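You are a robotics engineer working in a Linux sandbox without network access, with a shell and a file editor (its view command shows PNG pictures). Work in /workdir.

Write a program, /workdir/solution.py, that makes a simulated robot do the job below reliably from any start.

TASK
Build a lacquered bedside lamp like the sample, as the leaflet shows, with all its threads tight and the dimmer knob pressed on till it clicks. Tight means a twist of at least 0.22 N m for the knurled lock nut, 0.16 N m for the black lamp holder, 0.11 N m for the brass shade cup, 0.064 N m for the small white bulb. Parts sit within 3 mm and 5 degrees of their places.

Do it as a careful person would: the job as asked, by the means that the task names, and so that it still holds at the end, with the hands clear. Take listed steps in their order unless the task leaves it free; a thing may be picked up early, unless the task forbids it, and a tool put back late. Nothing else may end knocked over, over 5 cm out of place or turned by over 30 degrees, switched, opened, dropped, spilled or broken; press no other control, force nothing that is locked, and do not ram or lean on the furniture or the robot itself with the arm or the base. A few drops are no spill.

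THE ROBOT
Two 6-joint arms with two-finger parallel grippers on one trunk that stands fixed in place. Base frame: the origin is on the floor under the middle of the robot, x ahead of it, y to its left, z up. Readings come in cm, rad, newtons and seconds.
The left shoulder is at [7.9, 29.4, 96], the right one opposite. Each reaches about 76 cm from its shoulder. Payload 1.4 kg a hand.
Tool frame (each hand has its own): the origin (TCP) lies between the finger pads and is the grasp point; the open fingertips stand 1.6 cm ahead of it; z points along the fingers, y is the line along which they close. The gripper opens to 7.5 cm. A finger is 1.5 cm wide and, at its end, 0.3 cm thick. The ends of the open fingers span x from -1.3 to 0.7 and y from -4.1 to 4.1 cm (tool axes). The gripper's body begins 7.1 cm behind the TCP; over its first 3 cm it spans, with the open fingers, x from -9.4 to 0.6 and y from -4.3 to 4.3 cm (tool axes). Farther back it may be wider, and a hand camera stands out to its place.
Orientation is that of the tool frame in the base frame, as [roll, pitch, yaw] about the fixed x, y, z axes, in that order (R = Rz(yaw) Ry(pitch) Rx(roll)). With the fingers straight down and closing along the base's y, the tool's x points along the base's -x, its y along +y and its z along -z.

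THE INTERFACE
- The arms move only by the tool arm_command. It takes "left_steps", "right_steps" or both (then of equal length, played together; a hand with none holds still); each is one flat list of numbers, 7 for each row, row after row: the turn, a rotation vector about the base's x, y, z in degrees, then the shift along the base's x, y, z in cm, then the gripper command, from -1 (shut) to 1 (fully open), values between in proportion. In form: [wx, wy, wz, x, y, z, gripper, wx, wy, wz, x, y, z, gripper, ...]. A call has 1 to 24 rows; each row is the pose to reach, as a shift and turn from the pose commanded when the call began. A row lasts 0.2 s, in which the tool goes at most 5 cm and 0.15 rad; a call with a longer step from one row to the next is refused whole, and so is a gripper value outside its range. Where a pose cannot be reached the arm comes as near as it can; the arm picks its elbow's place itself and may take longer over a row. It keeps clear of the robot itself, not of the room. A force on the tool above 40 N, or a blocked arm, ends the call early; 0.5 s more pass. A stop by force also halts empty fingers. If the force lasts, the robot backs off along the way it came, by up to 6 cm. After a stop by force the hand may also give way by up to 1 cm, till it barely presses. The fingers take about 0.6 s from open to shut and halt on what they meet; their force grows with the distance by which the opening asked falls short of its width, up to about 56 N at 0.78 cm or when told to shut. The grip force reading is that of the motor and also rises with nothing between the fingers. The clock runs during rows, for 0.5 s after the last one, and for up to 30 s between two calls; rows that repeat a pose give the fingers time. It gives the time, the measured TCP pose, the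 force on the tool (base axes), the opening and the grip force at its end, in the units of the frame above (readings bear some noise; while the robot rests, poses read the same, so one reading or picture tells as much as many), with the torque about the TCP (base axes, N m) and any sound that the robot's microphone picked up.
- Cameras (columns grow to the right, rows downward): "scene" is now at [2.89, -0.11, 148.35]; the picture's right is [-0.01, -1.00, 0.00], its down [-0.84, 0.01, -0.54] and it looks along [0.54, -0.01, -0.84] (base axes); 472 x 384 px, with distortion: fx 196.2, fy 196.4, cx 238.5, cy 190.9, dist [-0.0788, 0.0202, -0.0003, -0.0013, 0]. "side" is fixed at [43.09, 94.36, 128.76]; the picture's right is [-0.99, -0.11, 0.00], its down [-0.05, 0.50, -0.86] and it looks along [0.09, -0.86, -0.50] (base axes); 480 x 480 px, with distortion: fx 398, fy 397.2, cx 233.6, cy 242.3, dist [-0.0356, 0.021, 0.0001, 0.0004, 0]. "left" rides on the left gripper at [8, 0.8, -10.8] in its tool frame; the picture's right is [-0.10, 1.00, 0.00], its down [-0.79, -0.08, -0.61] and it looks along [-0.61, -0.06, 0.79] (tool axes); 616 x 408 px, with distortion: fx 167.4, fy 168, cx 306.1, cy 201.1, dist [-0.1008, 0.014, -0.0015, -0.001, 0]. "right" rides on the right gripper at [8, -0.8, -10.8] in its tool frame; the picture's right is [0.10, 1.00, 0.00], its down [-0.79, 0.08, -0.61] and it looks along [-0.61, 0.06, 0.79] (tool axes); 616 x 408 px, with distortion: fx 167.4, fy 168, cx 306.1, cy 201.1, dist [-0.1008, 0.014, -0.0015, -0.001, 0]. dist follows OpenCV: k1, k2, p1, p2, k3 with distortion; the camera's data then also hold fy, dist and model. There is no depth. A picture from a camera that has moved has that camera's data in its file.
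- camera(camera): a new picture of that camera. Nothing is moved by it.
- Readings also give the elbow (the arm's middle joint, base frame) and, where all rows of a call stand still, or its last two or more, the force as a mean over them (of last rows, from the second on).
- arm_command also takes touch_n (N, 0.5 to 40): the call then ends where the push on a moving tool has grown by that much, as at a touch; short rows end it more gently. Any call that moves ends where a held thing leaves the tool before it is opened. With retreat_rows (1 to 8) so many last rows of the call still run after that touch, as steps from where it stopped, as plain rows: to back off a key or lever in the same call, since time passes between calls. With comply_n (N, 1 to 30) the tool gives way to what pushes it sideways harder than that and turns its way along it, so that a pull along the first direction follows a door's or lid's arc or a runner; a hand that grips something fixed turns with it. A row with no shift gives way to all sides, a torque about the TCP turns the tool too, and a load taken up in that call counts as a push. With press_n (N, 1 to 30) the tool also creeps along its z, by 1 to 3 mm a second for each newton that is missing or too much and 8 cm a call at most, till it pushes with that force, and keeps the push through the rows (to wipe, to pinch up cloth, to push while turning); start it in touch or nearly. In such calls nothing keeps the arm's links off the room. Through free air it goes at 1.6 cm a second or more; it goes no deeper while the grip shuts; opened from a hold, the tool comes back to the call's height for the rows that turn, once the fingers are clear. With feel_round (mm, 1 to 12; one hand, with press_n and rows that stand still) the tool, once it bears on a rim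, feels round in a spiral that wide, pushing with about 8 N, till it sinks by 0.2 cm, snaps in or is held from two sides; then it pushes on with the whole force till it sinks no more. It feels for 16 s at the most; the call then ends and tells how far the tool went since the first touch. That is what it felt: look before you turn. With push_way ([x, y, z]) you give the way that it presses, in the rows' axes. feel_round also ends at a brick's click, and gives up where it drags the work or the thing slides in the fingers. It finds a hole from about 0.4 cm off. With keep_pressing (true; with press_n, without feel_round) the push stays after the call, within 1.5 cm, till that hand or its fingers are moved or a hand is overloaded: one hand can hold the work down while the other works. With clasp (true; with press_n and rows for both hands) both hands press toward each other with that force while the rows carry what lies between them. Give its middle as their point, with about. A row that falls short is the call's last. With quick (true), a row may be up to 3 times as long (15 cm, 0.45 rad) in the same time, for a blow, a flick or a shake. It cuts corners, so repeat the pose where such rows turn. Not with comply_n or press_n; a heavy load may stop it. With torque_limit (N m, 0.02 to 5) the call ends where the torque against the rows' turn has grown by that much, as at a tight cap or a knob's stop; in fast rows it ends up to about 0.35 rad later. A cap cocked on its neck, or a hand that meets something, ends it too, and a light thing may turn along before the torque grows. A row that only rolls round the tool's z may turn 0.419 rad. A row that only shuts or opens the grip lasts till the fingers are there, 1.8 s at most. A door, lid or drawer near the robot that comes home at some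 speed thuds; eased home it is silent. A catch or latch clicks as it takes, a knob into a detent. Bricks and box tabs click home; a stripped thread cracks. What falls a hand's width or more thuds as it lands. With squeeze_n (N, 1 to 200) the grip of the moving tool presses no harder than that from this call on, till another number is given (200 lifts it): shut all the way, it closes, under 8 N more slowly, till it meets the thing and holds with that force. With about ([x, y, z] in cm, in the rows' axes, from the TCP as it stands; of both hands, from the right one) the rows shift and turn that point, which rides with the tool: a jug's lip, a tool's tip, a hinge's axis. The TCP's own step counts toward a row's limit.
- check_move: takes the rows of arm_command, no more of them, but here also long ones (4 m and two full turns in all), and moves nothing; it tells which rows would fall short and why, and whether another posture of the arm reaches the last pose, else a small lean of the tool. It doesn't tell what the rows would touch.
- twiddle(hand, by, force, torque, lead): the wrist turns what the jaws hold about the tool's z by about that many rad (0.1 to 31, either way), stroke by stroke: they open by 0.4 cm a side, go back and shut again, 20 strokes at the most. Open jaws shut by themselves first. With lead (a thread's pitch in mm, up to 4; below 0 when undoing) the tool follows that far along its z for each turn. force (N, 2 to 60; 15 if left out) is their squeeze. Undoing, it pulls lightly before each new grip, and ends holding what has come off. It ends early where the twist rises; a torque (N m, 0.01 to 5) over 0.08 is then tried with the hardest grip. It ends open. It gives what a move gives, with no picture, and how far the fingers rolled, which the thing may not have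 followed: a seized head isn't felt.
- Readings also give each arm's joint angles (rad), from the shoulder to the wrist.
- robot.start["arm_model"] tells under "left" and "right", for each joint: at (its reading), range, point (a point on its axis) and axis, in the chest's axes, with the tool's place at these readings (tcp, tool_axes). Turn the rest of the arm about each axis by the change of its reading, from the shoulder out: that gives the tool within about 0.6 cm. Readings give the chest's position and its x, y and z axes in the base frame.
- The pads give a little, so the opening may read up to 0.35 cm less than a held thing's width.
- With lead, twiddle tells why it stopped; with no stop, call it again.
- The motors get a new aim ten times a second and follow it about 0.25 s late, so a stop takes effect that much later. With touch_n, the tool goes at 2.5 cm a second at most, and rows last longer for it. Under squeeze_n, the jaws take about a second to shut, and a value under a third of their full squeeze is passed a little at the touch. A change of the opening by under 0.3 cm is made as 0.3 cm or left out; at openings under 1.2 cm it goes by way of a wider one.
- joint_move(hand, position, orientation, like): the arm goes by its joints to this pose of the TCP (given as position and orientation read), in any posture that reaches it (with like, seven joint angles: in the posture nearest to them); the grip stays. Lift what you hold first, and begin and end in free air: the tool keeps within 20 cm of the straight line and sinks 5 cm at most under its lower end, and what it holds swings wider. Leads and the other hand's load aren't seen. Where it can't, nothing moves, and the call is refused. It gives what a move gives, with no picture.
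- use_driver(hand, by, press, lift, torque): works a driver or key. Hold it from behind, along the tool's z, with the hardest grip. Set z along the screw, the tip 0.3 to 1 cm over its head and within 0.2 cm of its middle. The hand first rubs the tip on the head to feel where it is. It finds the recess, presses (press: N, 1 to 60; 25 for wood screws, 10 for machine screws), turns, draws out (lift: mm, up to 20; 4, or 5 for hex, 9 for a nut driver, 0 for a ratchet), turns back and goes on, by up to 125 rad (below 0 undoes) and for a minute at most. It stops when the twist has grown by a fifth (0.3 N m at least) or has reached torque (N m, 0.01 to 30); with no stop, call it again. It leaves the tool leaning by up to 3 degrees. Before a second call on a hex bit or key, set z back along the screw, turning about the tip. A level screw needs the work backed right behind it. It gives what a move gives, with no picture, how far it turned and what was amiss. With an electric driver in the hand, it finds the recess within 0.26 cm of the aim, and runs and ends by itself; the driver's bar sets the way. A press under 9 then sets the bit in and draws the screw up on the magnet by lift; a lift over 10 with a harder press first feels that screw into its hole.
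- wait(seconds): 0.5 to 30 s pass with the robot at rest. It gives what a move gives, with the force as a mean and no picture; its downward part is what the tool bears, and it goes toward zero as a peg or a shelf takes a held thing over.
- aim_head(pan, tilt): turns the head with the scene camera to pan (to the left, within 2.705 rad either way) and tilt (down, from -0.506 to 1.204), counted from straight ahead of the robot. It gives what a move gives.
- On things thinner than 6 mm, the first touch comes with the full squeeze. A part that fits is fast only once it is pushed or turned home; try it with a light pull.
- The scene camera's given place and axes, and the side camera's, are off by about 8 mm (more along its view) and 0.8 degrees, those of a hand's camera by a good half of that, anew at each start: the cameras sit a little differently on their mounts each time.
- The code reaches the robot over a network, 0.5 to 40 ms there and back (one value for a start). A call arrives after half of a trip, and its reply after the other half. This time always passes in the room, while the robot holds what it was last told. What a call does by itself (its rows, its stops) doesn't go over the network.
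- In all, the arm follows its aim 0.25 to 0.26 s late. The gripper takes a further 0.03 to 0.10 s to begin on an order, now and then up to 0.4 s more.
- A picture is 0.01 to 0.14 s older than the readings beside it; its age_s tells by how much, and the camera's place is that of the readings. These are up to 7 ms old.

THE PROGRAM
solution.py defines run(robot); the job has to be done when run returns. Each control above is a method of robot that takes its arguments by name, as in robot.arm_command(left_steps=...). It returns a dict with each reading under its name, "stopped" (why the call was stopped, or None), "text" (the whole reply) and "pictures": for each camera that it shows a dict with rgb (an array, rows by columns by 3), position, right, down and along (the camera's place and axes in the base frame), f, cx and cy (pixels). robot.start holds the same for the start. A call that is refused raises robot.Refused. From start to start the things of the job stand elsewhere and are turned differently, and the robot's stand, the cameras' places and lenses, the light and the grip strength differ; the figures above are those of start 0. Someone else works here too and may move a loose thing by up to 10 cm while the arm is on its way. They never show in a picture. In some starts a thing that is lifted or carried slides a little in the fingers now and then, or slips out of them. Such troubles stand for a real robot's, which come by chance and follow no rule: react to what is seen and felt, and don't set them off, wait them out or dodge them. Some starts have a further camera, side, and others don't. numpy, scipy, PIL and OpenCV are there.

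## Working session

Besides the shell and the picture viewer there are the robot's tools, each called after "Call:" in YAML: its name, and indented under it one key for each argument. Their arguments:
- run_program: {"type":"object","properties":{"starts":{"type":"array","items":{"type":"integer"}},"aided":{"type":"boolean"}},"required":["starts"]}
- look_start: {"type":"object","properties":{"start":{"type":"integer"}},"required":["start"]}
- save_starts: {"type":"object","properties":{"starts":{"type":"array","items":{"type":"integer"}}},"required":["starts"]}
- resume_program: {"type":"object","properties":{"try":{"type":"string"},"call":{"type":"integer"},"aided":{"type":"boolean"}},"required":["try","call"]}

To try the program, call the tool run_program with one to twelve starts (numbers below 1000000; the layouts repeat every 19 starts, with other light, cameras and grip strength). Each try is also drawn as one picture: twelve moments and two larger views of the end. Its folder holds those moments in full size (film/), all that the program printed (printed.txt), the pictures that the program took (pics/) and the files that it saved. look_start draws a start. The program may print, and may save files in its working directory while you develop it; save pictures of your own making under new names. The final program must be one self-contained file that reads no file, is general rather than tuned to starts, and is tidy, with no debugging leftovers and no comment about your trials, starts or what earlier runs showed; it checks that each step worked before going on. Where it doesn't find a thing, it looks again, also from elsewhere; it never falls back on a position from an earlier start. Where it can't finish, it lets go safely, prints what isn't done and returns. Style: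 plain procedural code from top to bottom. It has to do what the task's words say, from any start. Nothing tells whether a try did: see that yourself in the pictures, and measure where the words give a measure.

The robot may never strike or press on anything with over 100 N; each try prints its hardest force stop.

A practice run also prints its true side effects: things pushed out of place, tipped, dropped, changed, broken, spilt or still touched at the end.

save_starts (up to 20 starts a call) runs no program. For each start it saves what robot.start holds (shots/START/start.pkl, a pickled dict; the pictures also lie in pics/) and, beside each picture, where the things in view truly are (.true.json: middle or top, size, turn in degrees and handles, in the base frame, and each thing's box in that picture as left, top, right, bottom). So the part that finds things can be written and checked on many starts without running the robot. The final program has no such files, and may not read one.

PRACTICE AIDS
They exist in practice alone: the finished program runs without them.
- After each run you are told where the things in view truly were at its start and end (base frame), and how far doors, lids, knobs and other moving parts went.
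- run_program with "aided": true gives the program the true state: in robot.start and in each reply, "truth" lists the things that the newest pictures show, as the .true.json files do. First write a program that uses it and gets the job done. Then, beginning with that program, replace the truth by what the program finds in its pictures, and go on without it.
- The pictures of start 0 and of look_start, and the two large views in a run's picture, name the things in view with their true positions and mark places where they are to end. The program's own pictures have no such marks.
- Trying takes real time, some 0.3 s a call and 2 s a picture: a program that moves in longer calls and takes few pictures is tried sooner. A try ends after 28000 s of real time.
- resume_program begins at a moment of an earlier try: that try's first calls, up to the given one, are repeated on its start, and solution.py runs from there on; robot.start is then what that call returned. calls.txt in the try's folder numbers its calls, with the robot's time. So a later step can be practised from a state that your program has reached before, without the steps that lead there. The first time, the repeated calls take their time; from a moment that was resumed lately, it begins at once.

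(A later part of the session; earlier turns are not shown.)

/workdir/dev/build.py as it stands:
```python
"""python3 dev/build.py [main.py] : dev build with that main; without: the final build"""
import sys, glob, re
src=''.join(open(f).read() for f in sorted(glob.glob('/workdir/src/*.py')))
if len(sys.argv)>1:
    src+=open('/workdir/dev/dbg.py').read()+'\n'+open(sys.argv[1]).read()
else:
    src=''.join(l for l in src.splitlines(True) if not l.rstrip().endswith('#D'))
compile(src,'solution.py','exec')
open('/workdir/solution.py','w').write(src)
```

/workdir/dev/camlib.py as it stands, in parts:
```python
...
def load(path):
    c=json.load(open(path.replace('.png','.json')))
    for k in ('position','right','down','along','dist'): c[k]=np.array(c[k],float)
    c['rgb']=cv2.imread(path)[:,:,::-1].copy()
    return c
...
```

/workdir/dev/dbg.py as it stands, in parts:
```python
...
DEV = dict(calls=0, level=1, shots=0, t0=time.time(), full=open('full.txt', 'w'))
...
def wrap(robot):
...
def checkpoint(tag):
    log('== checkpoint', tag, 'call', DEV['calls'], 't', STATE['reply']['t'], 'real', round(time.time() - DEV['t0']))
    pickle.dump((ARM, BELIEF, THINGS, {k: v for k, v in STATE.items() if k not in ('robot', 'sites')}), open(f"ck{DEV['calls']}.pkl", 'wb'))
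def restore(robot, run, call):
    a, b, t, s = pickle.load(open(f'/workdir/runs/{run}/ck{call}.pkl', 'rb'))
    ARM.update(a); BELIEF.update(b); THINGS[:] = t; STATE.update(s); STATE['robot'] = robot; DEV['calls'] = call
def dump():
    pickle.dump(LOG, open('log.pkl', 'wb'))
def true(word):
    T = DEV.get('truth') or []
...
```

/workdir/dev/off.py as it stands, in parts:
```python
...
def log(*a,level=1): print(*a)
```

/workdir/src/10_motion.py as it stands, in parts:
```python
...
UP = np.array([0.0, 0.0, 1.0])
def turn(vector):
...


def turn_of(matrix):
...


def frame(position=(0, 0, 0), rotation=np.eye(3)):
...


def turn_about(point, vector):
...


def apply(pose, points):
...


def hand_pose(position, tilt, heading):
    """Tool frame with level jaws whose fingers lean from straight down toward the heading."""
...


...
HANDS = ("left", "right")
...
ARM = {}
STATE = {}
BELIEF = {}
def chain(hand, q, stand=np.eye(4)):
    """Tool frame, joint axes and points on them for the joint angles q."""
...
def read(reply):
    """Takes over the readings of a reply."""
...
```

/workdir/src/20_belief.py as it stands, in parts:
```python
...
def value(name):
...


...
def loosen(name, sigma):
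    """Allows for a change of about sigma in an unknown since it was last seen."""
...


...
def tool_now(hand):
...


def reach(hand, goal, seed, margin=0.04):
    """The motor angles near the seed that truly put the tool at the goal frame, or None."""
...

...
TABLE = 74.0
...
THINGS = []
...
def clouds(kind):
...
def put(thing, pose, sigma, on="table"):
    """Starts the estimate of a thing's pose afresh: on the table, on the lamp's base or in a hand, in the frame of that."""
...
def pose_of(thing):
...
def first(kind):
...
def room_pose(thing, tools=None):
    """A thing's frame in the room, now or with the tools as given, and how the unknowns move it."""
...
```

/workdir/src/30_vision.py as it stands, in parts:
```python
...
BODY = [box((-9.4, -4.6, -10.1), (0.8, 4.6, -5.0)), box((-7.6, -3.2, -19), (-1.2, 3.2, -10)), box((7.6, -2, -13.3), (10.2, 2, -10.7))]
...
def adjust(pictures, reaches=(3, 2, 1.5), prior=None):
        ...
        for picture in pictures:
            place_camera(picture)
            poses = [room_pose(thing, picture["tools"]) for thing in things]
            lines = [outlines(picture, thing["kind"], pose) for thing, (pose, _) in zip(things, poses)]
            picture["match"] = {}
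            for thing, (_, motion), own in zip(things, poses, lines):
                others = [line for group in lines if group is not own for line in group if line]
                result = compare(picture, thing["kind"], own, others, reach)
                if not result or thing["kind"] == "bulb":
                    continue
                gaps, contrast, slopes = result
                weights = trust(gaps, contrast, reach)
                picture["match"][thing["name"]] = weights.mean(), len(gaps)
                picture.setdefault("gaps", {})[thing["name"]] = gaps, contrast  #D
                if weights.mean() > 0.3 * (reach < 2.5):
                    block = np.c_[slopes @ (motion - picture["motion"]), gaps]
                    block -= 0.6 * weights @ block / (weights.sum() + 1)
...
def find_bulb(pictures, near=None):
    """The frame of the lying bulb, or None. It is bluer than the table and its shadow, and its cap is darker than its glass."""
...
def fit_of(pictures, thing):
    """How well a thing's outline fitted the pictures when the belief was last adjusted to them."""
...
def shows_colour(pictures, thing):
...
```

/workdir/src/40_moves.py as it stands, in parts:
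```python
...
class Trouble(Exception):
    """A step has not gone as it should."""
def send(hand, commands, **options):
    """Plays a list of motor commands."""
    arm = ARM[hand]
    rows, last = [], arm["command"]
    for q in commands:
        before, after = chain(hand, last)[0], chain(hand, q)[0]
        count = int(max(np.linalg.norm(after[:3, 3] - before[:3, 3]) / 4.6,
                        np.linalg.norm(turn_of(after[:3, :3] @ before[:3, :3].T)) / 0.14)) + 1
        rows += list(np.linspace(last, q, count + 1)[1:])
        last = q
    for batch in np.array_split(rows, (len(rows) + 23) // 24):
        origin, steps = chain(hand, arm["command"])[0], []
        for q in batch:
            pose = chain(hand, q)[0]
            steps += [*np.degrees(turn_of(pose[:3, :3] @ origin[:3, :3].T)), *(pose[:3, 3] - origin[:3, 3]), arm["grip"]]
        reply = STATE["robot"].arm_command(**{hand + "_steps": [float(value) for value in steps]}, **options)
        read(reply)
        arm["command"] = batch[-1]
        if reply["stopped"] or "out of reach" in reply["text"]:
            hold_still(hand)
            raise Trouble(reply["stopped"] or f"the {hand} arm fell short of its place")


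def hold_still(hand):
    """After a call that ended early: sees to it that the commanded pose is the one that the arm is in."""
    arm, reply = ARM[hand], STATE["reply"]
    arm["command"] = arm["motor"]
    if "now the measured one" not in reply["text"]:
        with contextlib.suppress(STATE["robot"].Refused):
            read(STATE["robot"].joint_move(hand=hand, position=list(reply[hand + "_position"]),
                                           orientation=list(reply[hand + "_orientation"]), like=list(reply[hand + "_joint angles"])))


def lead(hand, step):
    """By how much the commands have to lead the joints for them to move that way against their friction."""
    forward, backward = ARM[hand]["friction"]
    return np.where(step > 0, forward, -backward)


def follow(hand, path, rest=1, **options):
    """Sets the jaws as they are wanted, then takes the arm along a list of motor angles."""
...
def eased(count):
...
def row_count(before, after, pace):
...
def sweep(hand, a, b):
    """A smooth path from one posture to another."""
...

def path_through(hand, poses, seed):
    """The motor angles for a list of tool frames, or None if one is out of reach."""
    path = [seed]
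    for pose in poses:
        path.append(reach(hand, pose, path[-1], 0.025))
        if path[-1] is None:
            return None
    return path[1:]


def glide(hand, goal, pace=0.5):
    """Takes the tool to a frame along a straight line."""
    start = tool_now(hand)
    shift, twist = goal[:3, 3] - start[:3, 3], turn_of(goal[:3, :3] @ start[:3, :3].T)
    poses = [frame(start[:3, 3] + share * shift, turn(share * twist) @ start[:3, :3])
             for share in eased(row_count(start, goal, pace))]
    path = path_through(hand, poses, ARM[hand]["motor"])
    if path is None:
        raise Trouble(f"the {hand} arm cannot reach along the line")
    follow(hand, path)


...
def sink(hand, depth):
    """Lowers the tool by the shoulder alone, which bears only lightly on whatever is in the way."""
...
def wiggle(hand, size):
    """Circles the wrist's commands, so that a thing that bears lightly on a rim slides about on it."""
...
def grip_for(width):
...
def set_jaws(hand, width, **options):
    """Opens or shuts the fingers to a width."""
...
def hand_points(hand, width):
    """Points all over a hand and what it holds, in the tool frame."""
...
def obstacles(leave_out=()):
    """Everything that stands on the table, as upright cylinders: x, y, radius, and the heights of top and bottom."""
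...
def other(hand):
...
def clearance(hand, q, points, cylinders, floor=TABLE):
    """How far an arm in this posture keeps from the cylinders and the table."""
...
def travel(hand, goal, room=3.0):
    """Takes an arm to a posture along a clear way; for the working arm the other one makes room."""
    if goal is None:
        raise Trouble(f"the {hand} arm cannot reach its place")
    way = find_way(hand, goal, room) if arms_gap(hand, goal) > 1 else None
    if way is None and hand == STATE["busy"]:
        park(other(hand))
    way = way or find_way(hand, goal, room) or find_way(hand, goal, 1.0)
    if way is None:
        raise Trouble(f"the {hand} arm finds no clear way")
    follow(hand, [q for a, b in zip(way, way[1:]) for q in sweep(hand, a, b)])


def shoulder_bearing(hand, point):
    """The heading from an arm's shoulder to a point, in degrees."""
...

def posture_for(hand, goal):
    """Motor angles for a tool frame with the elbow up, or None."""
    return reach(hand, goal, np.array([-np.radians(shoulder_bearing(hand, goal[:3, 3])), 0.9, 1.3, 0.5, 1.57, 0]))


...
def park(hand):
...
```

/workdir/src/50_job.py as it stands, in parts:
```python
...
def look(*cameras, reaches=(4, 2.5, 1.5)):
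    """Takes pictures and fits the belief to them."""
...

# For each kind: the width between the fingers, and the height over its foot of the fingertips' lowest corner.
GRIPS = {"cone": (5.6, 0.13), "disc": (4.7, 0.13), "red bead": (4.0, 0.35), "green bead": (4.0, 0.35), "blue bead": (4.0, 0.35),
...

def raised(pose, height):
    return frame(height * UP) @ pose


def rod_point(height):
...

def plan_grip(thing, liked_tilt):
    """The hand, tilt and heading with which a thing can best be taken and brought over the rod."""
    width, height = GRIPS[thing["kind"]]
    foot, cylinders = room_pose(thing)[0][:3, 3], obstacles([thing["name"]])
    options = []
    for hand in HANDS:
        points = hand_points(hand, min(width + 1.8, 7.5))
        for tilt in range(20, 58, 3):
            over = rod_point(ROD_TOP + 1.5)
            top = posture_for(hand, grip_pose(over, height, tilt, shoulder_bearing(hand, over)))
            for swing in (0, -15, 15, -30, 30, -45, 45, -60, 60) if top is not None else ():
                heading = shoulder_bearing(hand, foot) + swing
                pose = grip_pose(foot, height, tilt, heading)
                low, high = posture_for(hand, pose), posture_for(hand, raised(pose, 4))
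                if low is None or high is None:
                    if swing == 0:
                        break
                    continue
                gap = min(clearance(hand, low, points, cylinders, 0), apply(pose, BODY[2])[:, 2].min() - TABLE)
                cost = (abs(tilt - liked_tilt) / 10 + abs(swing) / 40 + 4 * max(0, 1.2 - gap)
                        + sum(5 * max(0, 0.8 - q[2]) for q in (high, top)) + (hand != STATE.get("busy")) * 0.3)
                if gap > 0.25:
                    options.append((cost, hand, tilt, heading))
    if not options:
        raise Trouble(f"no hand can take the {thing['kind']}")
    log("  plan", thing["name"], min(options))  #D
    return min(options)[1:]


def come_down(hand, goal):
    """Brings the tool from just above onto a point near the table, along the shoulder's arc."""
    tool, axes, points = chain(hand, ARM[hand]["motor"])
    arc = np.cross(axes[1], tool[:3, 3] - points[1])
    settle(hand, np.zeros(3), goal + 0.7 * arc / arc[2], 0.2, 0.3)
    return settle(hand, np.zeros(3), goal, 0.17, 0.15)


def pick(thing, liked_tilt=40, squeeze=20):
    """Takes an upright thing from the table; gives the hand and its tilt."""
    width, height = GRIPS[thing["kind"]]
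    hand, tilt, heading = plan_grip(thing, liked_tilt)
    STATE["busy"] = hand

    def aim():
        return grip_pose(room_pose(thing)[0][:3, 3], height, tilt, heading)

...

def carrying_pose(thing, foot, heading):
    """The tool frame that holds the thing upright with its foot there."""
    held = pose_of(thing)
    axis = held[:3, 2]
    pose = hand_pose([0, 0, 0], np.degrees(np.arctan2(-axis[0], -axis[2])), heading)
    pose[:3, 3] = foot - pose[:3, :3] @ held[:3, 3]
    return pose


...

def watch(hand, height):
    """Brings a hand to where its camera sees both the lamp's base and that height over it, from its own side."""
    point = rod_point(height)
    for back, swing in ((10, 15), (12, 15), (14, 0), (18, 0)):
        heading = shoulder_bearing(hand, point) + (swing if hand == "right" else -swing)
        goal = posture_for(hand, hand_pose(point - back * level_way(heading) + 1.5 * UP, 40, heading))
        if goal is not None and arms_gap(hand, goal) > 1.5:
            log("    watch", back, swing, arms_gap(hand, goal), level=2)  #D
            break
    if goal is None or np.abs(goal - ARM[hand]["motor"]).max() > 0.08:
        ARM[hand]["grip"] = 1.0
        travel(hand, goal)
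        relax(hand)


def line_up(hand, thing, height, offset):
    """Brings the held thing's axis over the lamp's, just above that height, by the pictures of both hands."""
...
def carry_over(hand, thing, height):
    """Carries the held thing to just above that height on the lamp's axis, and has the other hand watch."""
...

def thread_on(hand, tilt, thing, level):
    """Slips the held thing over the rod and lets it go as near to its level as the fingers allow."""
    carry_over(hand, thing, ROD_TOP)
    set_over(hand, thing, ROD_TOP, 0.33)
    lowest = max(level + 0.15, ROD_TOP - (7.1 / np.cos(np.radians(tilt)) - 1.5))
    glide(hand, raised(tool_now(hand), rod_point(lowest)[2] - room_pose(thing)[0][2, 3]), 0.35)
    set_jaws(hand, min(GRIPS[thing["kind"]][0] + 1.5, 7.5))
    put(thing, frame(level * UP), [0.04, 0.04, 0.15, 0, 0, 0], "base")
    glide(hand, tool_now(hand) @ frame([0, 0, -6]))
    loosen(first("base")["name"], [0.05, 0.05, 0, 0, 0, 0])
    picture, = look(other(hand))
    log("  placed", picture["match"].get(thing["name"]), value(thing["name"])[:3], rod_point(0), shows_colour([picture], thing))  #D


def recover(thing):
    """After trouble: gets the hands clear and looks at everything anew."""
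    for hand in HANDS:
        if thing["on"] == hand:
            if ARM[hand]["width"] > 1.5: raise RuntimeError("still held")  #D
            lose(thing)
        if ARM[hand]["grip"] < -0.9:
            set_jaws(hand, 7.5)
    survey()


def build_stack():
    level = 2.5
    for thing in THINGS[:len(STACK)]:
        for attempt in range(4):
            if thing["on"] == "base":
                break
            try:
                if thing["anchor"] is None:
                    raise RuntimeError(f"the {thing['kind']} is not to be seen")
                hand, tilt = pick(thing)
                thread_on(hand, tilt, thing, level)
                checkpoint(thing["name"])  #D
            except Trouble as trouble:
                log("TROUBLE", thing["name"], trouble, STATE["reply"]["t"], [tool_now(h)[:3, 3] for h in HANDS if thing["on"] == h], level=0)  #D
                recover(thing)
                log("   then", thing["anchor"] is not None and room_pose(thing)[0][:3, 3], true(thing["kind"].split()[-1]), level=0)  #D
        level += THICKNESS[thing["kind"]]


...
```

```bash
cd /workdir && cp -r src /tmp/src_ctx3 && python3 - <<'E'
p='/workdir/src/40_moves.py'; s=open(p).read()
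a=s.index('        if reply["stopped"] or "out of reach"'); b=s.index('def lead(')
s=s[:a]+'''        if reply["stopped"] or "out of reach" in reply["text"]:
            for each in HANDS if reply["stopped"] else [hand]:
                hold_still(each)
            raise Trouble(reply["stopped"] or f"the {hand} arm fell short of its place")


def hold_still(hand):
    """After a call that ended early: sees to it that the commanded pose is the one that the arm is in."""
    arm, reply = ARM[hand], STATE["reply"]
    arm["command"], arm["adrift"] = arm["motor"], True
    with contextlib.suppress(STATE["robot"].Refused):
        read(STATE["robot"].joint_move(hand=hand, position=list(reply[hand + "_position"]),
                                       orientation=list(reply[hand + "_orientation"]), like=list(reply[hand + "_joint angles"])))
        arm["adrift"] = False


'''+s[b:]
s=s.replace('''    follow(hand, [q for a, b in zip(way, way[1:]) for q in sweep(hand, a, b)])
''','''    follow(hand, [q for a, b in zip(way, way[1:]) for q in sweep(hand, a, b)])
    if ARM[hand].get("adrift"):
        hold_still(hand)
''')
s=s.replace('''def glide(hand, goal, pace=0.5):
    """Takes the tool to a frame along a straight line."""
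    start = tool_now(hand)
    shift, twist = goal[:3, 3] - start[:3, 3], turn_of(goal[:3, :3] @ start[:3, :3].T)
    poses = [frame(start[:3, 3] + share * shift, turn(share * twist) @ start[:3, :3])
             for share in eased(row_count(start, goal, pace))]
    path = path_through(hand, poses, ARM[hand]["motor"])
    if path is None:
        raise Trouble(f"the {hand} arm cannot reach along the line")
    follow(hand, path)
''','''def trace(hand, poses, **options):
    """Takes the tool through a list of frames."""
    path = [ARM[hand]["motor"]]
    for pose in poses:
        path.append(reach(hand, pose, path[-1], 0.025))
        if path[-1] is None:
            raise Trouble(f"the {hand} arm cannot reach along its way")
    follow(hand, path[1:], **options)


def glide(hand, goal, pace=0.5):
    """Takes the tool to a frame along a straight line."""
    start = tool_now(hand)
    shift, twist = goal[:3, 3] - start[:3, 3], turn_of(goal[:3, :3] @ start[:3, :3].T)
    trace(hand, [frame(start[:3, 3] + share * shift, turn(share * twist) @ start[:3, :3])
                 for share in eased(row_count(start, goal, pace))])
''')
a=s.index('def path_through('); b=s.index('def trace(')
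s=s[:a]+s[b:]
open(p,'w').write(s)

p='/workdir/src/30_vision.py'; s=open(p).read()
s=s.replace('''                if not result or thing["kind"] == "bulb":''','''                if not result or (thing["kind"], thing["on"]) == ("bulb", "table"):''')
open(p,'w').write(s)

p='/workdir/src/50_job.py'; s=open(p).read()
a=s.index('# For each kind: the width between'); b=s.index('def raised(')
s=s[:a]+'''# For each kind: the width between the fingers, and the height over its foot of its waist, where the fingers take it.
GRIPS = {"cone": (5.6, 0.35), "disc": (4.7, 0.42), "red bead": (4.0, 0.9), "green bead": (4.0, 0.9), "blue bead": (4.0, 0.9),
         "spacer": (2.5, 0.4), "vase": (5.3, 1.2), "neck": (3.6, 0.4), "nut": (2.9, 0.43), "holder": (3.0, 0.8),
         "cup": (5.6, 0.8), "bulb": (2.65, 3.6), "shade": (4.9, 3.9), "crown": (5.5, 1.0), "knob": (1.9, 0.6)}
ROD_TOP = 19.5


def level_way(heading):
    return np.array([np.cos(np.radians(heading)), np.sin(np.radians(heading)), 0])


def grip_pose(waist, tilt, heading, floor=TABLE):
    """The tool frame in which the fingertips reach a little past a thing's waist, but keep above the floor."""
    corner, middle = (0.7 if tilt > 0 else -0.5), 0.1 + 0.6 * np.tanh(tilt / 20)
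    height = max(waist[2] - 0.6, floor + 0.13) + (corner - middle) * np.sin(np.radians(tilt))
    ahead = np.interp(tilt, [-30, 0, 45, 65], [-0.1, 0, 0.1, 0.45]) * level_way(heading)
    return hand_pose([*(waist + ahead)[:2], height], tilt, heading) @ frame([-middle, 0, -1.6])


def waist_of(thing):
    return apply(room_pose(thing)[0], GRIPS[thing["kind"]][1] * UP)


'''+s[b:]
a=s.index('def plan_grip('); b=s.index('def come_down(')
s=s[:a]+'''def lean_of(held):
    """The tilt of the tool at which a thing, held in that frame of the tool's, is upright."""
    return np.degrees(np.arctan2(-held[0, 2], -held[2, 2]))


def upright_pose(held, foot, heading):
    """The tool frame that holds a thing upright with its foot there."""
    rotation = hand_pose([0, 0, 0], lean_of(held), heading)[:3, :3]
    rotation = turn(np.cross(rotation @ held[:3, 2], UP)) @ rotation
    return frame(foot - rotation @ held[:3, 3], rotation)


def headings_for(thing, hand):
    """The headings in which the jaws are square to a thing's axis."""
    pose = room_pose(thing)[0]
    if abs(pose[2, 2]) > 0.9:
        return shoulder_bearing(hand, pose[:3, 3]) + np.arange(-75, 76, 15)
    return np.degrees(np.arctan2(pose[1, 2], pose[0, 2])) + np.array([0, 180])


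def grip_options(thing):
    """All ways in which a hand can take a thing from the table, each with its cost."""
    waist, cylinders, options = waist_of(thing), obstacles([thing["name"]]), []
    for hand in HANDS:
        points = hand_points(hand, min(GRIPS[thing["kind"]][0] + 1.8, 7.5))
        for heading in headings_for(thing, hand):
            swing = abs((heading - shoulder_bearing(hand, waist) + 180) % 360 - 180)
            for tilt in range(-28, 58, 4) if room_pose(thing)[0][2, 2] < 0.9 else range(20, 58, 4):
                pose = grip_pose(waist, tilt, heading)
                low = posture_for(hand, pose) if within_reach(hand, pose) else None
                high = reach(hand, raised(pose, 4), low)
                if high is not None:
                    gap = min(clearance(hand, low, points, cylinders, 0), apply(pose, np.vstack(BODY))[:, 2].min() - TABLE)
                    cost = swing / 40 + 4 * max(0, 1.2 - gap) + 5 * max(0, 0.8 - high[2]) + (hand != STATE["busy"]) * 0.3
                    if gap > 0.25:
                        options.append((cost, hand, tilt, heading))
    return options


def plan_grip(thing, place):
    """The hand, tilt and heading with which a thing can best be taken and stood upright in a place; None if there are none."""
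    liked, plans = 75 if thing["kind"] == "bulb" else 42, []
    for cost, hand, tilt, heading in grip_options(thing):
        held = np.linalg.inv(grip_pose(waist_of(thing), tilt, heading)) @ room_pose(thing)[0]
        there = posture_for(hand, upright_pose(held, place, shoulder_bearing(hand, place))) if 15 < lean_of(held) < 98 else None
        if there is not None:
            plans.append((cost + abs(lean_of(held) - liked) / 10 + 5 * max(0, 0.8 - there[2]), hand, tilt, heading))
    log("  plan", thing["name"], min(plans, default=None))  #D
    return min(plans)[1:] if plans else None


'''+s[b:]
a=s.index('def pick('); b=s.index('def watch(')
s=s[:a]+'''def check_place(hand, thing):
    """Looks at a thing from close by, to see that it is still there and just where."""
    if thing["kind"] == "bulb":
        pose = find_bulb(look(hand), waist_of(thing))
        log("  bulb", STATE["bulb score"], pose is not None and np.linalg.inv(room_pose(thing)[0]) @ pose)  #D
        if pose is None:
            raise Trouble("the bulb is not where it was")
        put(thing, pose, [0] * 6)
        return
    loosen(thing["name"], [0.1, 0.1, 0, 0, 0, 0])
    pictures = look(hand)
    log("  hover", pictures[0]["match"].get(thing["name"]), value(thing["name"])[:2], shows_colour(pictures, thing))  #D
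    if fit_of(pictures, thing) < 0.25 or shows_colour(pictures, thing) < 0.25:
        raise Trouble(f"the {thing['kind']} is not where it was")


def pick(thing, hand, tilt, heading):
    """Takes a thing from the table."""
    width, waist = GRIPS[thing["kind"]]
    STATE["busy"] = hand
    top = max(apply(room_pose(thing)[0], cloud)[:, 2].max() for cloud in clouds(thing["kind"]))
    ARM[hand]["grip"] = grip_for(width + 1.8)
    travel(hand, posture_for(hand, raised(grip_pose(waist_of(thing), tilt, heading), top - waist_of(thing)[2] + 3)))
    check_place(hand, thing)
    heading = min(headings_for(thing, hand), key=lambda each: abs((each - heading + 180) % 360 - 180))
    glide(hand, raised(grip_pose(waist_of(thing), tilt, heading), 0.7))
    picture, = look(hand)
    log("  low", picture["match"].get(thing["name"]), value(thing["name"])[:2])  #D
    left = come_down(hand, grip_pose(waist_of(thing), tilt, heading)[:3, 3])
    set_jaws(hand, 0, squeeze_n=25 if thing["kind"] in ("bulb", "shade") else 40)
    held = np.linalg.inv(tool_now(hand)) @ room_pose(thing)[0]
    log("  gripped", left, ARM[hand]["width"], STATE["reply"][hand + "_gripper_force"], held[:3, 3], held[:3, 2])  #D
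    held[1, 3] -= apply(held, waist * UP)[1]
    if abs(ARM[hand]["width"] - width - 0.05) > 0.45:
        raise Trouble(f"the fingers did not shut on the {thing['kind']}")
    put(thing, held, [0.2, 0.1, 0.2, 0.05, 0.03, 0.05] if thing["kind"] == "bulb" else [0.1, 0.05, 0.1, 0.005, 0.01, 0.005], hand)
    glide(hand, raised(tool_now(hand), 4))
    picture, = look(hand)
    log("  lifted", picture["match"].get(thing["name"]), ARM[hand]["width"], value(thing["name"]))  #D


# ---------------------------------------------------------------- putting on the rod

'''+s[b:]
s=s.replace("carrying_pose(thing, ","upright_pose(pose_of(thing), ")
s=s.replace('''def thread_on(hand, tilt, thing, level):''','''def thread_on(hand, thing, level):''').replace("np.cos(np.radians(tilt))","max(-tool_now(hand)[2, 2], 0.4)")
s=s.replace('''                hand, tilt = pick(thing)
                thread_on(hand, tilt, thing, level)''','''                plan = plan_grip(thing, rod_point(ROD_TOP + 1.5))
                pick(thing, *plan)
                thread_on(plan[0], thing, level)''')
s=s.replace('''            if ARM[hand]["width"] > 1.5: raise RuntimeError("still held")  #D
''','')
s+='''

# ---------------------------------------------------------------- threads

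def ramp(angle, pace=7.5):
    """The angles, row by row, of a turn that starts and ends gently."""
    count = int(abs(angle) / pace) + 4
    speeds = np.minimum(np.minimum(np.arange(1, count + 1) / 2, np.arange(count, 0, -1) / 3), 1)
    return angle * np.cumsum(speeds) / speeds.sum()


def heading_of(hand):
    across = tool_now(hand)[:3, 1]
    return np.degrees(np.arctan2(-across[0], across[1]))


def turning_pose(thing, heading):
    return grip_pose(waist_of(thing), 64, heading, room_pose(thing)[0][2, 3])


def swing(hand, thing, end, squeeze=None, pace=7.5):
    """Swings the hand round the lamp to an angle from its shoulder's bearing: open, or turning the thing with that squeeze."""
    start = heading_of(hand)
    ARM[hand]["grip"] = -1.0 if squeeze else grip_for(GRIPS[thing["kind"]][0] + 1.3)
    headings = start + ramp(shoulder_bearing(hand, rod_point(0)) + end - start, pace)
    trace(hand, [turning_pose(thing, heading) for heading in headings], **({"squeeze_n": squeeze} if squeeze else {}))


def twist_on_lamp(hand):
    """The torque about the lamp's axis that the arm's motors give, joint friction included."""
    reply = STATE["reply"]
    return reply[hand + "_wrist_torque"][2] + np.cross(tool_now(hand)[:3, 3] - rod_point(0), reply[hand + "_force"])[2] / 100
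'''
open(p,'w').write(s)
p='/workdir/src/40_moves.py'; s=open(p).read()
s=s.replace('''def posture_for(hand, goal):
    """Motor angles for a tool frame with the elbow up, or None."""
    return reach(''','''def within_reach(hand, goal):
    return np.linalg.norm(apply(goal, [-4, 0, -13]) - apply(ARM[hand]["chest"], ARM[hand]["point"][1])) < 62


def posture_for(hand, goal):
    """Motor angles for a tool frame with the elbow up, or None."""
    return reach(''')
open(p,'w').write(s)
E
cat > /tmp/a.py <<'E'
import sys; sys.path.insert(0,'dev')
from off import *
a,b,t,s=pickle.load(open('runs/017_start0/ck331.pkl','rb')); ARM.update(a);BELIEF.update(b);THINGS[:]=t;STATE.update(s)
for k in ('nut','holder','cup','bulb','shade','crown'):
    t0=time.time(); plan_grip(first(k),rod_point(22)); print(time.time()-t0)
print(room_pose(first('bulb'))[0])
q=ARM['left']['motor'].copy(); T,ax,pt=chain('left',q); print(apply(np.linalg.inv(T),pt))
print(np.linalg.norm(np.diff(pt,axis=0),axis=1))
E
python3 /tmp/a.py
```

```text
  plan nut 10 (np.float64(0.199992099784118), 'left', 44, np.float64(-42.492778781668264))
1.3831391334533691
  plan holder 11 (np.float64(0.49999914292104464), 'right', 44, np.float64(-9.793262673201284))
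0.7178921699523926
  plan cup 12 (np.float64(0.9000264688435358), 'right', 48, np.float64(23.018040401808342))
0.267833948135376
  plan bulb 13 (np.float64(0.904007908926441), 'right', -12, np.float64(-24.000000000000014))
0.19983887672424316
  plan shade 14 (np.float64(0.899987535780113), 'right', 48, np.float64(2.228135685810376))
0.7853302955627441
  plan crown 16 (np.float64(0.4999985795672465), 'right', 44, np.float64(16.483119197782383))
0.7776579856872559
[[ -0.     -0.407   0.914  41.599]
 [  0.     -0.914  -0.407 -36.668]
 [  1.      0.      0.     75.3  ]
 [  0.      0.      0.      1.   ]]
[[ 39.488  -0.007 -31.009]
 [ 35.261  -0.041 -32.698]
 [ 11.294  -0.271 -43.774]
 [ -4.391  -0.087 -24.031]
 [ -8.352  -0.015 -16.634]
 [ -4.4     0.008 -13.101]]
[ 4.552 26.403 25.216  8.39   5.301]
```

```bash
cd /workdir && cat > dev/m2.py <<'E'
def tr(*words):
    STATE['robot'].camera(camera='scene')
    return [(t['centre'][2], t['yaw'], t['tilt']) for w in words for t in true(w)]
HALF={'nut':0.43,'holder':1.7,'cup':0.7,'bulb':2.8}
def set_level(thing):
    t=true(thing['kind'])
    if t: thing['anchor']=frame((t[0]['centre'][2]-HALF[thing['kind']]-74)*UP); BELIEF['mean'][BELIEF['names']==thing['name']]=0
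def start_thread(hand,thing,top,depths):
    word=thing['kind']
    carry_over(hand,thing,top)
    for attempt in range(5):
        watch(other(hand),min(top,ROD_TOP+3))
        if word=='bulb':
            for _ in range(2):
                look(*HANDS); log('bulb',value(thing['name']),room_pose(thing)[0][:3,2],true('bulb'),true('holder'))
                glide(hand,upright_pose(pose_of(thing),rod_point(top+.7),shoulder_bearing(hand,rod_point(0))))
        line_up(hand,thing,top,0.07*np.sqrt(attempt)*level_way(137.5*attempt)); log(true(word))
        for d in depths:
            sink(hand, room_pose(thing)[0][2, 3] - rod_point(top-d)[2])
            sunk=rod_point(top)-room_pose(thing)[0][:3,3]
            log('sunk',sunk,(ARM[hand]["command"] - ARM[hand]["motor"])[1] * 1000,tr(word))
            if sunk[2]<d-0.35:
                if word!='holder' or attempt: wiggle(hand,0.8)
                sunk=rod_point(top)-room_pose(thing)[0][:3,3]; log('  wiggled',sunk,tr(word))
                if sunk[2]<d-0.35: break
        look(other(hand))
        park(other(hand))
        T=raised(tool_now(hand),-0.5); c=rod_point(0)
        trace(hand,[turn_about(c,np.radians(a)*UP)@T for a in ramp(-40,3)])
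        z=tool_now(hand)[2,3]; log('turned',rod_point(top)-room_pose(thing)[0][:3,3],tr(word))
        sink(hand,-0.9); rise=tool_now(hand)[2,3]-z; log('pulled',rise,tr(word))
        if rise<0.4: break
        glide(hand,upright_pose(pose_of(thing),rod_point(top+.8),shoulder_bearing(hand,c)))
    else: raise RuntimeError('no start')
    set_jaws(hand,GRIPS[word][0]+1.3); log('released',tr(word))
    put(thing,frame((room_pose(thing)[0][2,3]-74)*UP),[.04,.04,.1,0,0,0],'base'); set_level(thing)
    glide(hand,turning_pose(thing,heading_of(hand)))
def run_down(hand,thing,squeeze):
    word=thing['kind']; tw=[]
    for k in range(40):
        swing(hand,thing,48); e0=tool_now(hand)[:3,3]-turning_pose(thing,heading_of(hand))[:3,3]
        try: swing(hand,thing,-48,squeeze)
        except Trouble as t: log('slipped'); set_jaws(hand,GRIPS[word][0]+1.3); break
        r=STATE['reply']; tw.append(twist_on_lamp(hand))
        log(k,r['t'],e0,ARM[hand]['width'],tw[-1],r[hand+'_gripper_force'],tr(word)); set_level(thing)
        if k>2 and tw[-1]>np.median(tw)+0.07: break
def meantwist(hand):
    o=[]
    for _ in range(3):
        read(STATE['robot'].wait(seconds=1.0)); o.append(round(twist_on_lamp(hand),3))
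    return o
def tighten(hand,thing,squeezes):
    word=thing['kind']
    for s in [None]+squeezes:
        swing(hand,thing,35)
        try: swing(hand,thing,10,s,2.5)
        except Trouble as t: log('slipped',s); set_jaws(hand,GRIPS[word][0]+1.3); continue
        log(' T',s,STATE['reply'][hand+'_gripper_force'],twist_on_lamp(hand),meantwist(hand),tr(word,'cone'))
    set_jaws(hand,GRIPS[word][0]+1.3); log('open',tr(word,'cone'))
    glide(hand,tool_now(hand)@frame([0,0,-6]))
def run(robot):
    robot = wrap(robot); DEV['save'] = True; DEV['level']=1
    restore(robot, '017_start0', 331)
    try:
        for kind,top,depths,squeeze,squeezes in (('nut',ROD_TOP,(.6,1.5),15,[15,22,30,40,56]),('holder',ROD_TOP,(.7,),12,[12,18,25,33,45]),
                ('cup',22.0,(.6,1.2,1.8,2.4,3),6,[6,9,13,18,25]),('bulb',22.0,(.6,1.2,1.8),7,[7,10,14,20,28,40,56])):
            thing=first(kind)
            plan=plan_grip(thing,rod_point(top+1.5)); hand=plan[0]
            pick(thing,*plan)
            start_thread(hand,thing,top,depths)
            run_down(hand,thing,squeeze)
            tighten(hand,thing,squeezes)
            checkpoint(kind+' tight')
    finally:
        dump()
E
python3 dev/build.py dev/m2.py
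```

```text
(no output)
```

Call:
resume_program:
  try: "017_start0"
  call: 331
  aided: true

```text
start 0: the program crashed; ended at 1385 s after 373 calls; force stops 0; side effects: none; picture: runs/021_start0/film.png
truly, at the start (base frame, cm): red cone middle [37.6, 9.6, 74.9], turned 43.0 degrees; yellow disc middle [44.5, 44.5, 74.4], turned -46.0 degrees; green bead middle [68.5, 36.2, 74.9], turned -47.0 degrees; brass spacer middle [56.9, 34.2, 74.4], turned 66.0 degrees; black vase middle [54.0, 25.7, 75.6], turned -28.0 degrees; brass spacer middle [52.7, 41.0, 74.4], turned 56.0 degrees; red bead middle [44.0, 21.2, 74.9], turned -10.0 degrees; yellow disc middle [40.2, 31.5, 74.4], turned -21.0 degrees; blue bead middle [66.5, 44.6, 74.9], turned -105.0 degrees; green neck middle [68.5, 10.5, 74.7], turned 16.0 degrees; amber lamp shade middle [55.9, -27.6, 77.9], turned -107.0 degrees; black shade crown middle [59.2, -13.8, 75.0], turned 63.0 degrees; knurled lock nut middle [43.4, -3.7, 74.4], turned 81.0 degrees; black lamp holder middle [52.7, -37.5, 75.7], turned 28.0 degrees; brass shade cup middle [67.4, -3.2, 74.7], turned -7.0 degrees; small white bulb middle [44.3, -37.1, 75.3], turned -118.0 degrees
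truly, at the end (base frame, cm): red cone middle [54.4, 7.2, 77.4], turned 1.0 degrees; yellow disc middle [54.3, 7.2, 88.0], turned -102.0 degrees; green bead middle [54.3, 7.1, 80.1], turned -127.0 degrees; brass spacer middle [54.3, 7.1, 85.4], turned -15.0 degrees; black vase middle [54.4, 7.1, 83.4], turned -98.0 degrees; red bead middle [54.4, 7.1, 86.7], turned -77.0 degrees; yellow disc middle [54.3, 7.2, 78.7], turned -97.0 degrees; blue bead middle [54.3, 7.1, 89.4], turned 160.0 degrees; green neck middle [54.2, 7.1, 91.0], turned 55.0 degrees; amber lamp shade middle [55.9, -27.6, 77.9], turned -107.0 degrees; black shade crown middle [59.2, -13.8, 75.0], turned 63.0 degrees; knurled lock nut middle [54.3, 7.1, 92.1], turned 66.0 degrees; black lamp holder middle [54.3, 7.1, 94.5], turned 44.0 degrees; brass shade cup middle [64.1, 8.1, 74.7], turned 123.0 degrees; small white bulb middle [44.3, -37.1, 75.3], turned -118.0 degrees; yellow dimmer knob middle [35.9, -7.7, 74.6], turned 164.0 degrees
 T 33 34.0 0.81 [np.float64(0.776), np.float64(0.759), np.float64(0.737)] [(94.5, 53.0, 0), (77.4, 16.0, 0)]
 T 45 36.5 0.81 [np.float64(0.63), np.float64(0.686), np.float64(0.637)] [(94.5, 52.0, 0), (77.4, 15.0, 0)]
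open [(94.5, 52.0, 0), (77.4, 15.0, 0)]
== checkpoint holder tight call 616 t 1223.2 real 2164
  plan cup 12 (0.6, 'right', 48, 23.03)
  hover (0.64, 36) [-0.01 -0.09] 0.95
  low (0.61, 36) [ 0.08 -0.06]
  gripped True 5.66 37.6 [ 0.97 -0.14  1.69] [-0.75 -0.01 -0.66]
  lifted (0.83, 27) 5.64 [-0.03 -0.01 -0.02 -0.   -0.    0.  ]
  over (0.35, 19) (0.2, 32) (0.65, 20) None [-0.05 -0.01 -0.11 -0.   -0.    0.  ] [54.93  4.94 74.  ] 0.07
[{'centre': [55.1, 5.8, 97.1], 'yaw': 6.0, 'tilt': 1, 'foot_top_z': [96.4, 97.9]}]
sunk [-0.02 -0.02 -0.1 ] 30.84 [(96.9, 5.0, 0)]
  wiggled [-0.03 -0.04 -0.11] [(96.9, 5.0, 0)]
turned [-0.27 -0.16 -0.23] [(96.9, -35.0, 2)]
pulled 0.22 [(96.9, -35.0, 2)]
   >> 654 arm_command ['heard: thud']
released [(77.0, 169.0, 89)]
   >> 658 arm_command ['stopped in row 15 (right hand): the held thing left the tool; the commanded pose is now the measured one']
slipped
 T None 0.8 0.37 [np.float64(0.22), np.float64(0.087), np.float64(0.072)] [(74.7, 123.0, 0), (77.4, 7.0, 0)]
 T 6 5.6 0.08 [np.float64(0.129), np.float64(0.164), np.float64(0.145)] [(74.7, 123.0, 0), (77.4, 7.0, 0)]
 T 9 9.9 0.05 [np.float64(0.119), np.float64(0.131), np.float64(0.147)] [(74.7, 123.0, 0), (77.4, 6.0, 0)]
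 T 13 11.8 0.57 [np.float64(0.417), np.float64(0.341), np.float64(0.285)] [(74.7, 123.0, 0), (77.4, 5.0, 0)]
 T 18 16.6 0.63 [np.float64(0.506), np.float64(0.433), np.float64(0.407)] [(74.7, 123.0, 0), (77.4, 3.0, 0)]
 T 25 21.7 0.68 [np.float64(0.51), np.float64(0.474), np.float64(0.447)] [(74.7, 123.0, 0), (77.4, 1.0, 0)]
open [(74.7, 123.0, 0), (77.4, 1.0, 0)]
== checkpoint cup tight call 701 t 1374.0 real 2649
  plan bulb 13 (0.4, 'right', -16, -24.0)
  bulb 0.68 False
Traceback (most recent call last):
  File "solution.py", line 1436, in run
    pick(thing,*plan)
    ~~~~^^^^^^^^^^^^^
  File "solution.py", line 1165, in pick
    check_place(hand, thing)
    ~~~~~~~~~~~^^^^^^^^^^^^^
  File "solution.py", line 1148, in check_place
    raise Trouble("the bulb is not where it was")
<run_path>.Trouble: the bulb is not where it was
```

```bash
cd /workdir; cat runs/021_start0/full.txt | grep -v "settle\|via" | sed 's/np.float64//g' | cut -c1-200 | head -105
```

```text
331   plan nut 10 (0.2, 'left', 44, -42.49)
334   hover (0.88, 36) [ 0.02 -0.01] 1.0
336   low (0.8, 36) [ 0.02 -0.01]
341   gripped True 2.87 36.8 [ 0.78 -0.1   1.61] [-0.7  -0.   -0.72]
343   lifted (0.87, 21) 2.87 [ 0.09  0.01  0.05  0.   -0.   -0.  ]
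345     watch 12 15 1.59
348     watch 12 15 1.68
351   over (0.42, 19) (0.88, 11) (0.42, 16) (0.89, 31) [ 0.03 -0.01  0.11 -0.   -0.    0.  ] [54.93  4.44 74.  ] 0.33
360 [{'centre': [55.0, 5.0, 94.7], 'yaw': 95.0, 'tilt': 2, 'foot_top_z': [94.2, 95.2]}]
362 sunk [0.06 0.01 0.34] 24.11 [(93.6, 95.0, 3)]
364 sunk [0.03 0.03 0.96] 31.69 [(93.0, 94.0, 0)]
366   wiggled [0.02 0.02 0.96] [(93.0, 95.0, 0)]
370 turned [-0.05  0.14  1.  ] [(93.0, 56.0, 0)]
372 pulled 0.08 [(93.0, 55.0, 0)]
375 released [(93.0, 55.0, 0)]
379 0 638.6 [-0.05  0.11 -0.21] 2.81 0.16 15.6 [(93.0, -39.0, 0)]
382 1 648.1 [-0.05  0.04 -0.27] 2.92 0.18 12.3 [(92.9, -133.0, 0)]
385 2 657.6 [-0.03  0.07 -0.23] 2.82 0.2 12.8 [(92.9, 143.0, 0)]
388 3 667.1 [-0.1   0.05 -0.25] 2.92 0.19 11.8 [(92.8, 48.0, 0)]
391 4 676.5 [-0.07  0.12 -0.32] 2.81 0.23 13.1 [(92.8, -37.0, 0)]
394 5 685.9 [ 0.01  0.06 -0.28] 2.92 0.15 12.0 [(92.8, -132.0, 0)]
397 6 695.6 [-0.09  0.08 -0.25] 2.81 0.18 13.2 [(92.7, 143.0, 0)]
400 7 705.0 [-0.07  0.06 -0.27] 2.92 0.22 12.0 [(92.7, 47.0, 0)]
403 8 714.6 [-0.08  0.04 -0.24] 2.81 0.2 13.0 [(92.7, -37.0, 0)]
406 9 724.0 [-0.06  0.05 -0.18] 2.92 0.21 12.2 [(92.6, -132.0, 0)]
409 10 733.4 [-0.08  0.09 -0.22] 2.81 0.21 12.7 [(92.6, 143.0, 0)]
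412 11 743.0 [-0.01  0.06 -0.33] 2.92 0.19 12.6 [(92.5, 49.0, 0)]
415 12 752.4 [-0.06  0.1  -0.21] 2.81 0.21 13.6 [(92.5, -37.0, 0)]
418 13 761.8 [-0.05  0.09 -0.26] 2.92 0.2 11.4 [(92.5, -133.0, 0)]
421 14 771.2 [-0.04  0.05 -0.27] 2.81 0.2 12.0 [(92.4, 143.0, 0)]
424 15 780.6 [-0.05  0.06 -0.23] 2.92 0.15 12.1 [(92.4, 47.0, 0)]
427 16 789.8 [-0.04  0.07 -0.28] 2.81 0.21 13.8 [(92.4, -37.0, 0)]
430 17 799.2 [ 0.01  0.06 -0.25] 2.92 0.21 12.4 [(92.3, -132.0, 0)]
433 18 808.6 [-0.07  0.06 -0.25] 2.82 0.2 11.9 [(92.3, 143.0, 0)]
436 19 818.0 [-0.07  0.01 -0.23] 2.92 0.15 11.9 [(92.2, 48.0, 0)]
439 20 827.6 [-0.05  0.07 -0.31] 2.82 0.23 12.3 [(92.2, -37.0, 0)]
442 21 837.0 [-0.04  0.07 -0.23] 2.92 0.2 12.3 [(92.2, -132.0, 0)]
445 22 846.6 [-0.03  0.05 -0.27] 2.81 0.26 13.7 [(92.1, 143.0, 0)]
448 23 856.0 [-0.06  0.13 -0.26] 2.92 0.19 16.9 [(92.1, 120.0, 0)]
451 24 865.6 [-0.08  0.06 -0.24] 2.91 0.23 16.8 [(92.1, 118.0, 0)]
454 25 875.0 [-0.09  0.07 -0.22] 2.91 0.29 16.2 [(92.1, 117.0, 0)]
460  T None 0.0 0.12 [(0.083), (0.09), (0.106)] [(92.1, 117.0, 0), (77.4, 47.0, 0)]
466  T 15 17.4 0.23 [(0.199), (0.191), (0.176)] [(92.1, 116.0, 0), (77.4, 47.0, 0)]
472  T 22 23.3 0.22 [(0.212), (0.199), (0.184)] [(92.1, 114.0, 0), (77.4, 47.0, 0)]
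478  T 30 31.3 0.41 [(0.271), (0.241), (0.25)] [(92.1, 111.0, 0), (77.4, 47.0, 0)]
484  T 40 37.9 0.46 [(0.295), (0.274), (0.294)] [(92.1, 107.0, 0), (77.4, 46.0, 0)]
490  T 56 55.8 0.57 [(0.334), (0.34), (0.275)] [(92.1, 95.0, 0), (77.4, 36.0, 0)]
493 open [(92.1, 95.0, 0), (77.4, 36.0, 0)]
494 == checkpoint nut tight call 494 t 950.8 real 1470
494   plan holder 11 (0.5, 'right', 44, -9.79)
497   hover (0.7, 44) [0.06 0.1 ] 1.0
499   low (0.59, 12) [0.06 0.1 ]
504   gripped True 2.96 33.6 [ 0.98 -0.05  1.72] [-0.7   0.01 -0.71]
506   lifted None 2.96 [-0.  0.  0.  0.  0.  0.]
510     watch 12 15 2.16
512     watch 12 15 2.16
515   over (0.7, 18) (0.52, 31) (0.71, 23) (0.55, 13) [-0.1   0.01  0.   -0.   -0.    0.  ] [54.9   4.73 74.  ] 0.66
520   over (0.73, 24) (0.82, 31) (0.79, 26) (0.82, 12) [-0.11  0.01  0.04 -0.    0.    0.  ] [54.88  4.87 74.  ] 0.09
525 [{'centre': [54.9, 5.6, 95.9], 'yaw': 73.0, 'tilt': 1, 'foot_top_z': [94.2, 97.7]}]
527 sunk [0.01 0.07 0.42] 23.64 [(94.9, 73.0, 0)]
531 turned [ 0.08 -0.18  0.34] [(94.9, 34.0, 0)]
533 pulled 0.27 [(94.9, 35.0, 0)]
536 released [(94.9, 35.0, 0)]
540 0 1029.7 [ 0.08 -0.09  0.11] 3.09 0.2 13.7 [(94.9, -59.0, 0)]
543 1 1039.5 [ 0.13 -0.04  0.12] 3.01 0.21 11.8 [(94.8, -154.0, 0)]
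546 2 1049.4 [ 0.1  -0.1   0.12] 3.13 0.21 14.9 [(94.8, 111.0, 0)]
549 3 1059.2 [ 0.11 -0.1   0.13] 3.01 0.2 9.2 [(94.7, 24.0, 0)]
552 4 1069.1 [ 0.19 -0.13  0.27] 3.09 0.2 14.8 [(94.7, -71.0, 0)]
555 5 1079.2 [ 0.03 -0.09  0.1 ] 3.09 0.21 13.5 [(94.7, -165.0, 0)]
558 6 1089.7 [0.08 0.03 0.17] 2.99 0.17 13.5 [(94.6, 99.0, 0)]
561 7 1099.5 [ 0.12 -0.06  0.21] 3.13 0.16 14.4 [(94.6, 5.0, 0)]
564 8 1109.2 [ 0.11 -0.03  0.11] 3.01 0.18 9.9 [(94.5, -84.0, 0)]
567 9 1119.5 [ 0.1  -0.06  0.15] 3.11 0.19 13.5 [(94.5, -179.0, 0)]
570 10 1129.3 [ 0.12 -0.1   0.17] 3.03 0.23 9.4 [(94.5, 97.0, 0)]
573 11 1139.3 [ 0.03 -0.06  0.13] 3.13 0.23 13.6 [(94.5, 81.0, 0)]
576 12 1149.5 [ 0.07 -0.13  0.14] 3.09 0.31 12.8 [(94.5, 73.0, 0)]
582  T None 0.1 0.07 [(0.046), (0.081), (0.09)] [(94.5, 73.0, 0), (77.4, 36.0, 0)]
588  T 12 9.8 0.14 [(0.14), (0.14), (0.16)] [(94.5, 73.0, 0), (77.4, 36.0, 0)]
594  T 18 20.0 0.23 [(0.224), (0.223), (0.196)] [(94.5, 73.0, 0), (77.4, 36.0, 0)]
600  T 25 25.7 0.29 [(0.299), (0.289), (0.281)] [(94.5, 73.0, 0), (77.4, 36.0, 0)]
606  T 33 34.0 0.81 [(0.776), (0.759), (0.737)] [(94.5, 53.0, 0), (77.4, 16.0, 0)]
612  T 45 36.5 0.81 [(0.63), (0.686), (0.637)] [(94.5, 52.0, 0), (77.4, 15.0, 0)]
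615 open [(94.5, 52.0, 0), (77.4, 15.0, 0)]
616 == checkpoint holder tight call 616 t 1223.2 real 2164
616   plan cup 12 (0.6, 'right', 48, 23.03)
618   hover (0.64, 36) [-0.01 -0.09] 0.95
620   low (0.61, 36) [ 0.08 -0.06]
628   gripped True 5.66 37.6 [ 0.97 -0.14  1.69] [-0.75 -0.01 -0.66]
630   lifted (0.83, 27) 5.64 [-0.03 -0.01 -0.02 -0.   -0.    0.  ]
632     watch 12 15 1.77
634     watch 12 15 1.75
637   over (0.35, 19) (0.2, 32) (0.65, 20) None [-0.05 -0.01 -0.11 -0.   -0.    0.  ] [54.93  4.94 74.  ] 0.07
642 [{'centre': [55.1, 5.8, 97.1], 'yaw': 6.0, 'tilt': 1, 'foot_top_z': [96.4, 97.9]}]
644 sunk [-0.02 -0.02 -0.1 ] 30.84 [(96.9, 5.0, 0)]
646   wiggled [-0.03 -0.04 -0.11] [(96.9, 5.0, 0)]
650 turned [-0.27 -0.16 -0.23] [(96.9, -35.0, 2)]
652 pulled 0.22 [(96.9, -35.0, 2)]
654    >> 654 arm_command ['heard: thud']
655 released [(77.0, 169.0, 89)]
658    >> 658 arm_command ['stopped in row 15 (right hand): the held thing left the tool; the commanded pose is now the measured one']
660 slipped
667  T None 0.8 0.37 [(0.22), (0.087), (0.072)] [(74.7, 123.0, 0), (77.4, 7.0, 0)]
673  T 6 5.6 0.08 [(0.129), (0.164), (0.145)] [(74.7, 123.0, 0), (77.4, 7.0, 0)]
679  T 9 9.9 0.05 [(0.119), (0.131), (0.147)] [(74.7, 123.0, 0), (77.4, 6.0, 0)]
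685  T 13 11.8 0.57 [(0.417), (0.341), (0.285)] [(74.7, 123.0, 0), (77.4, 5.0, 0)]
```

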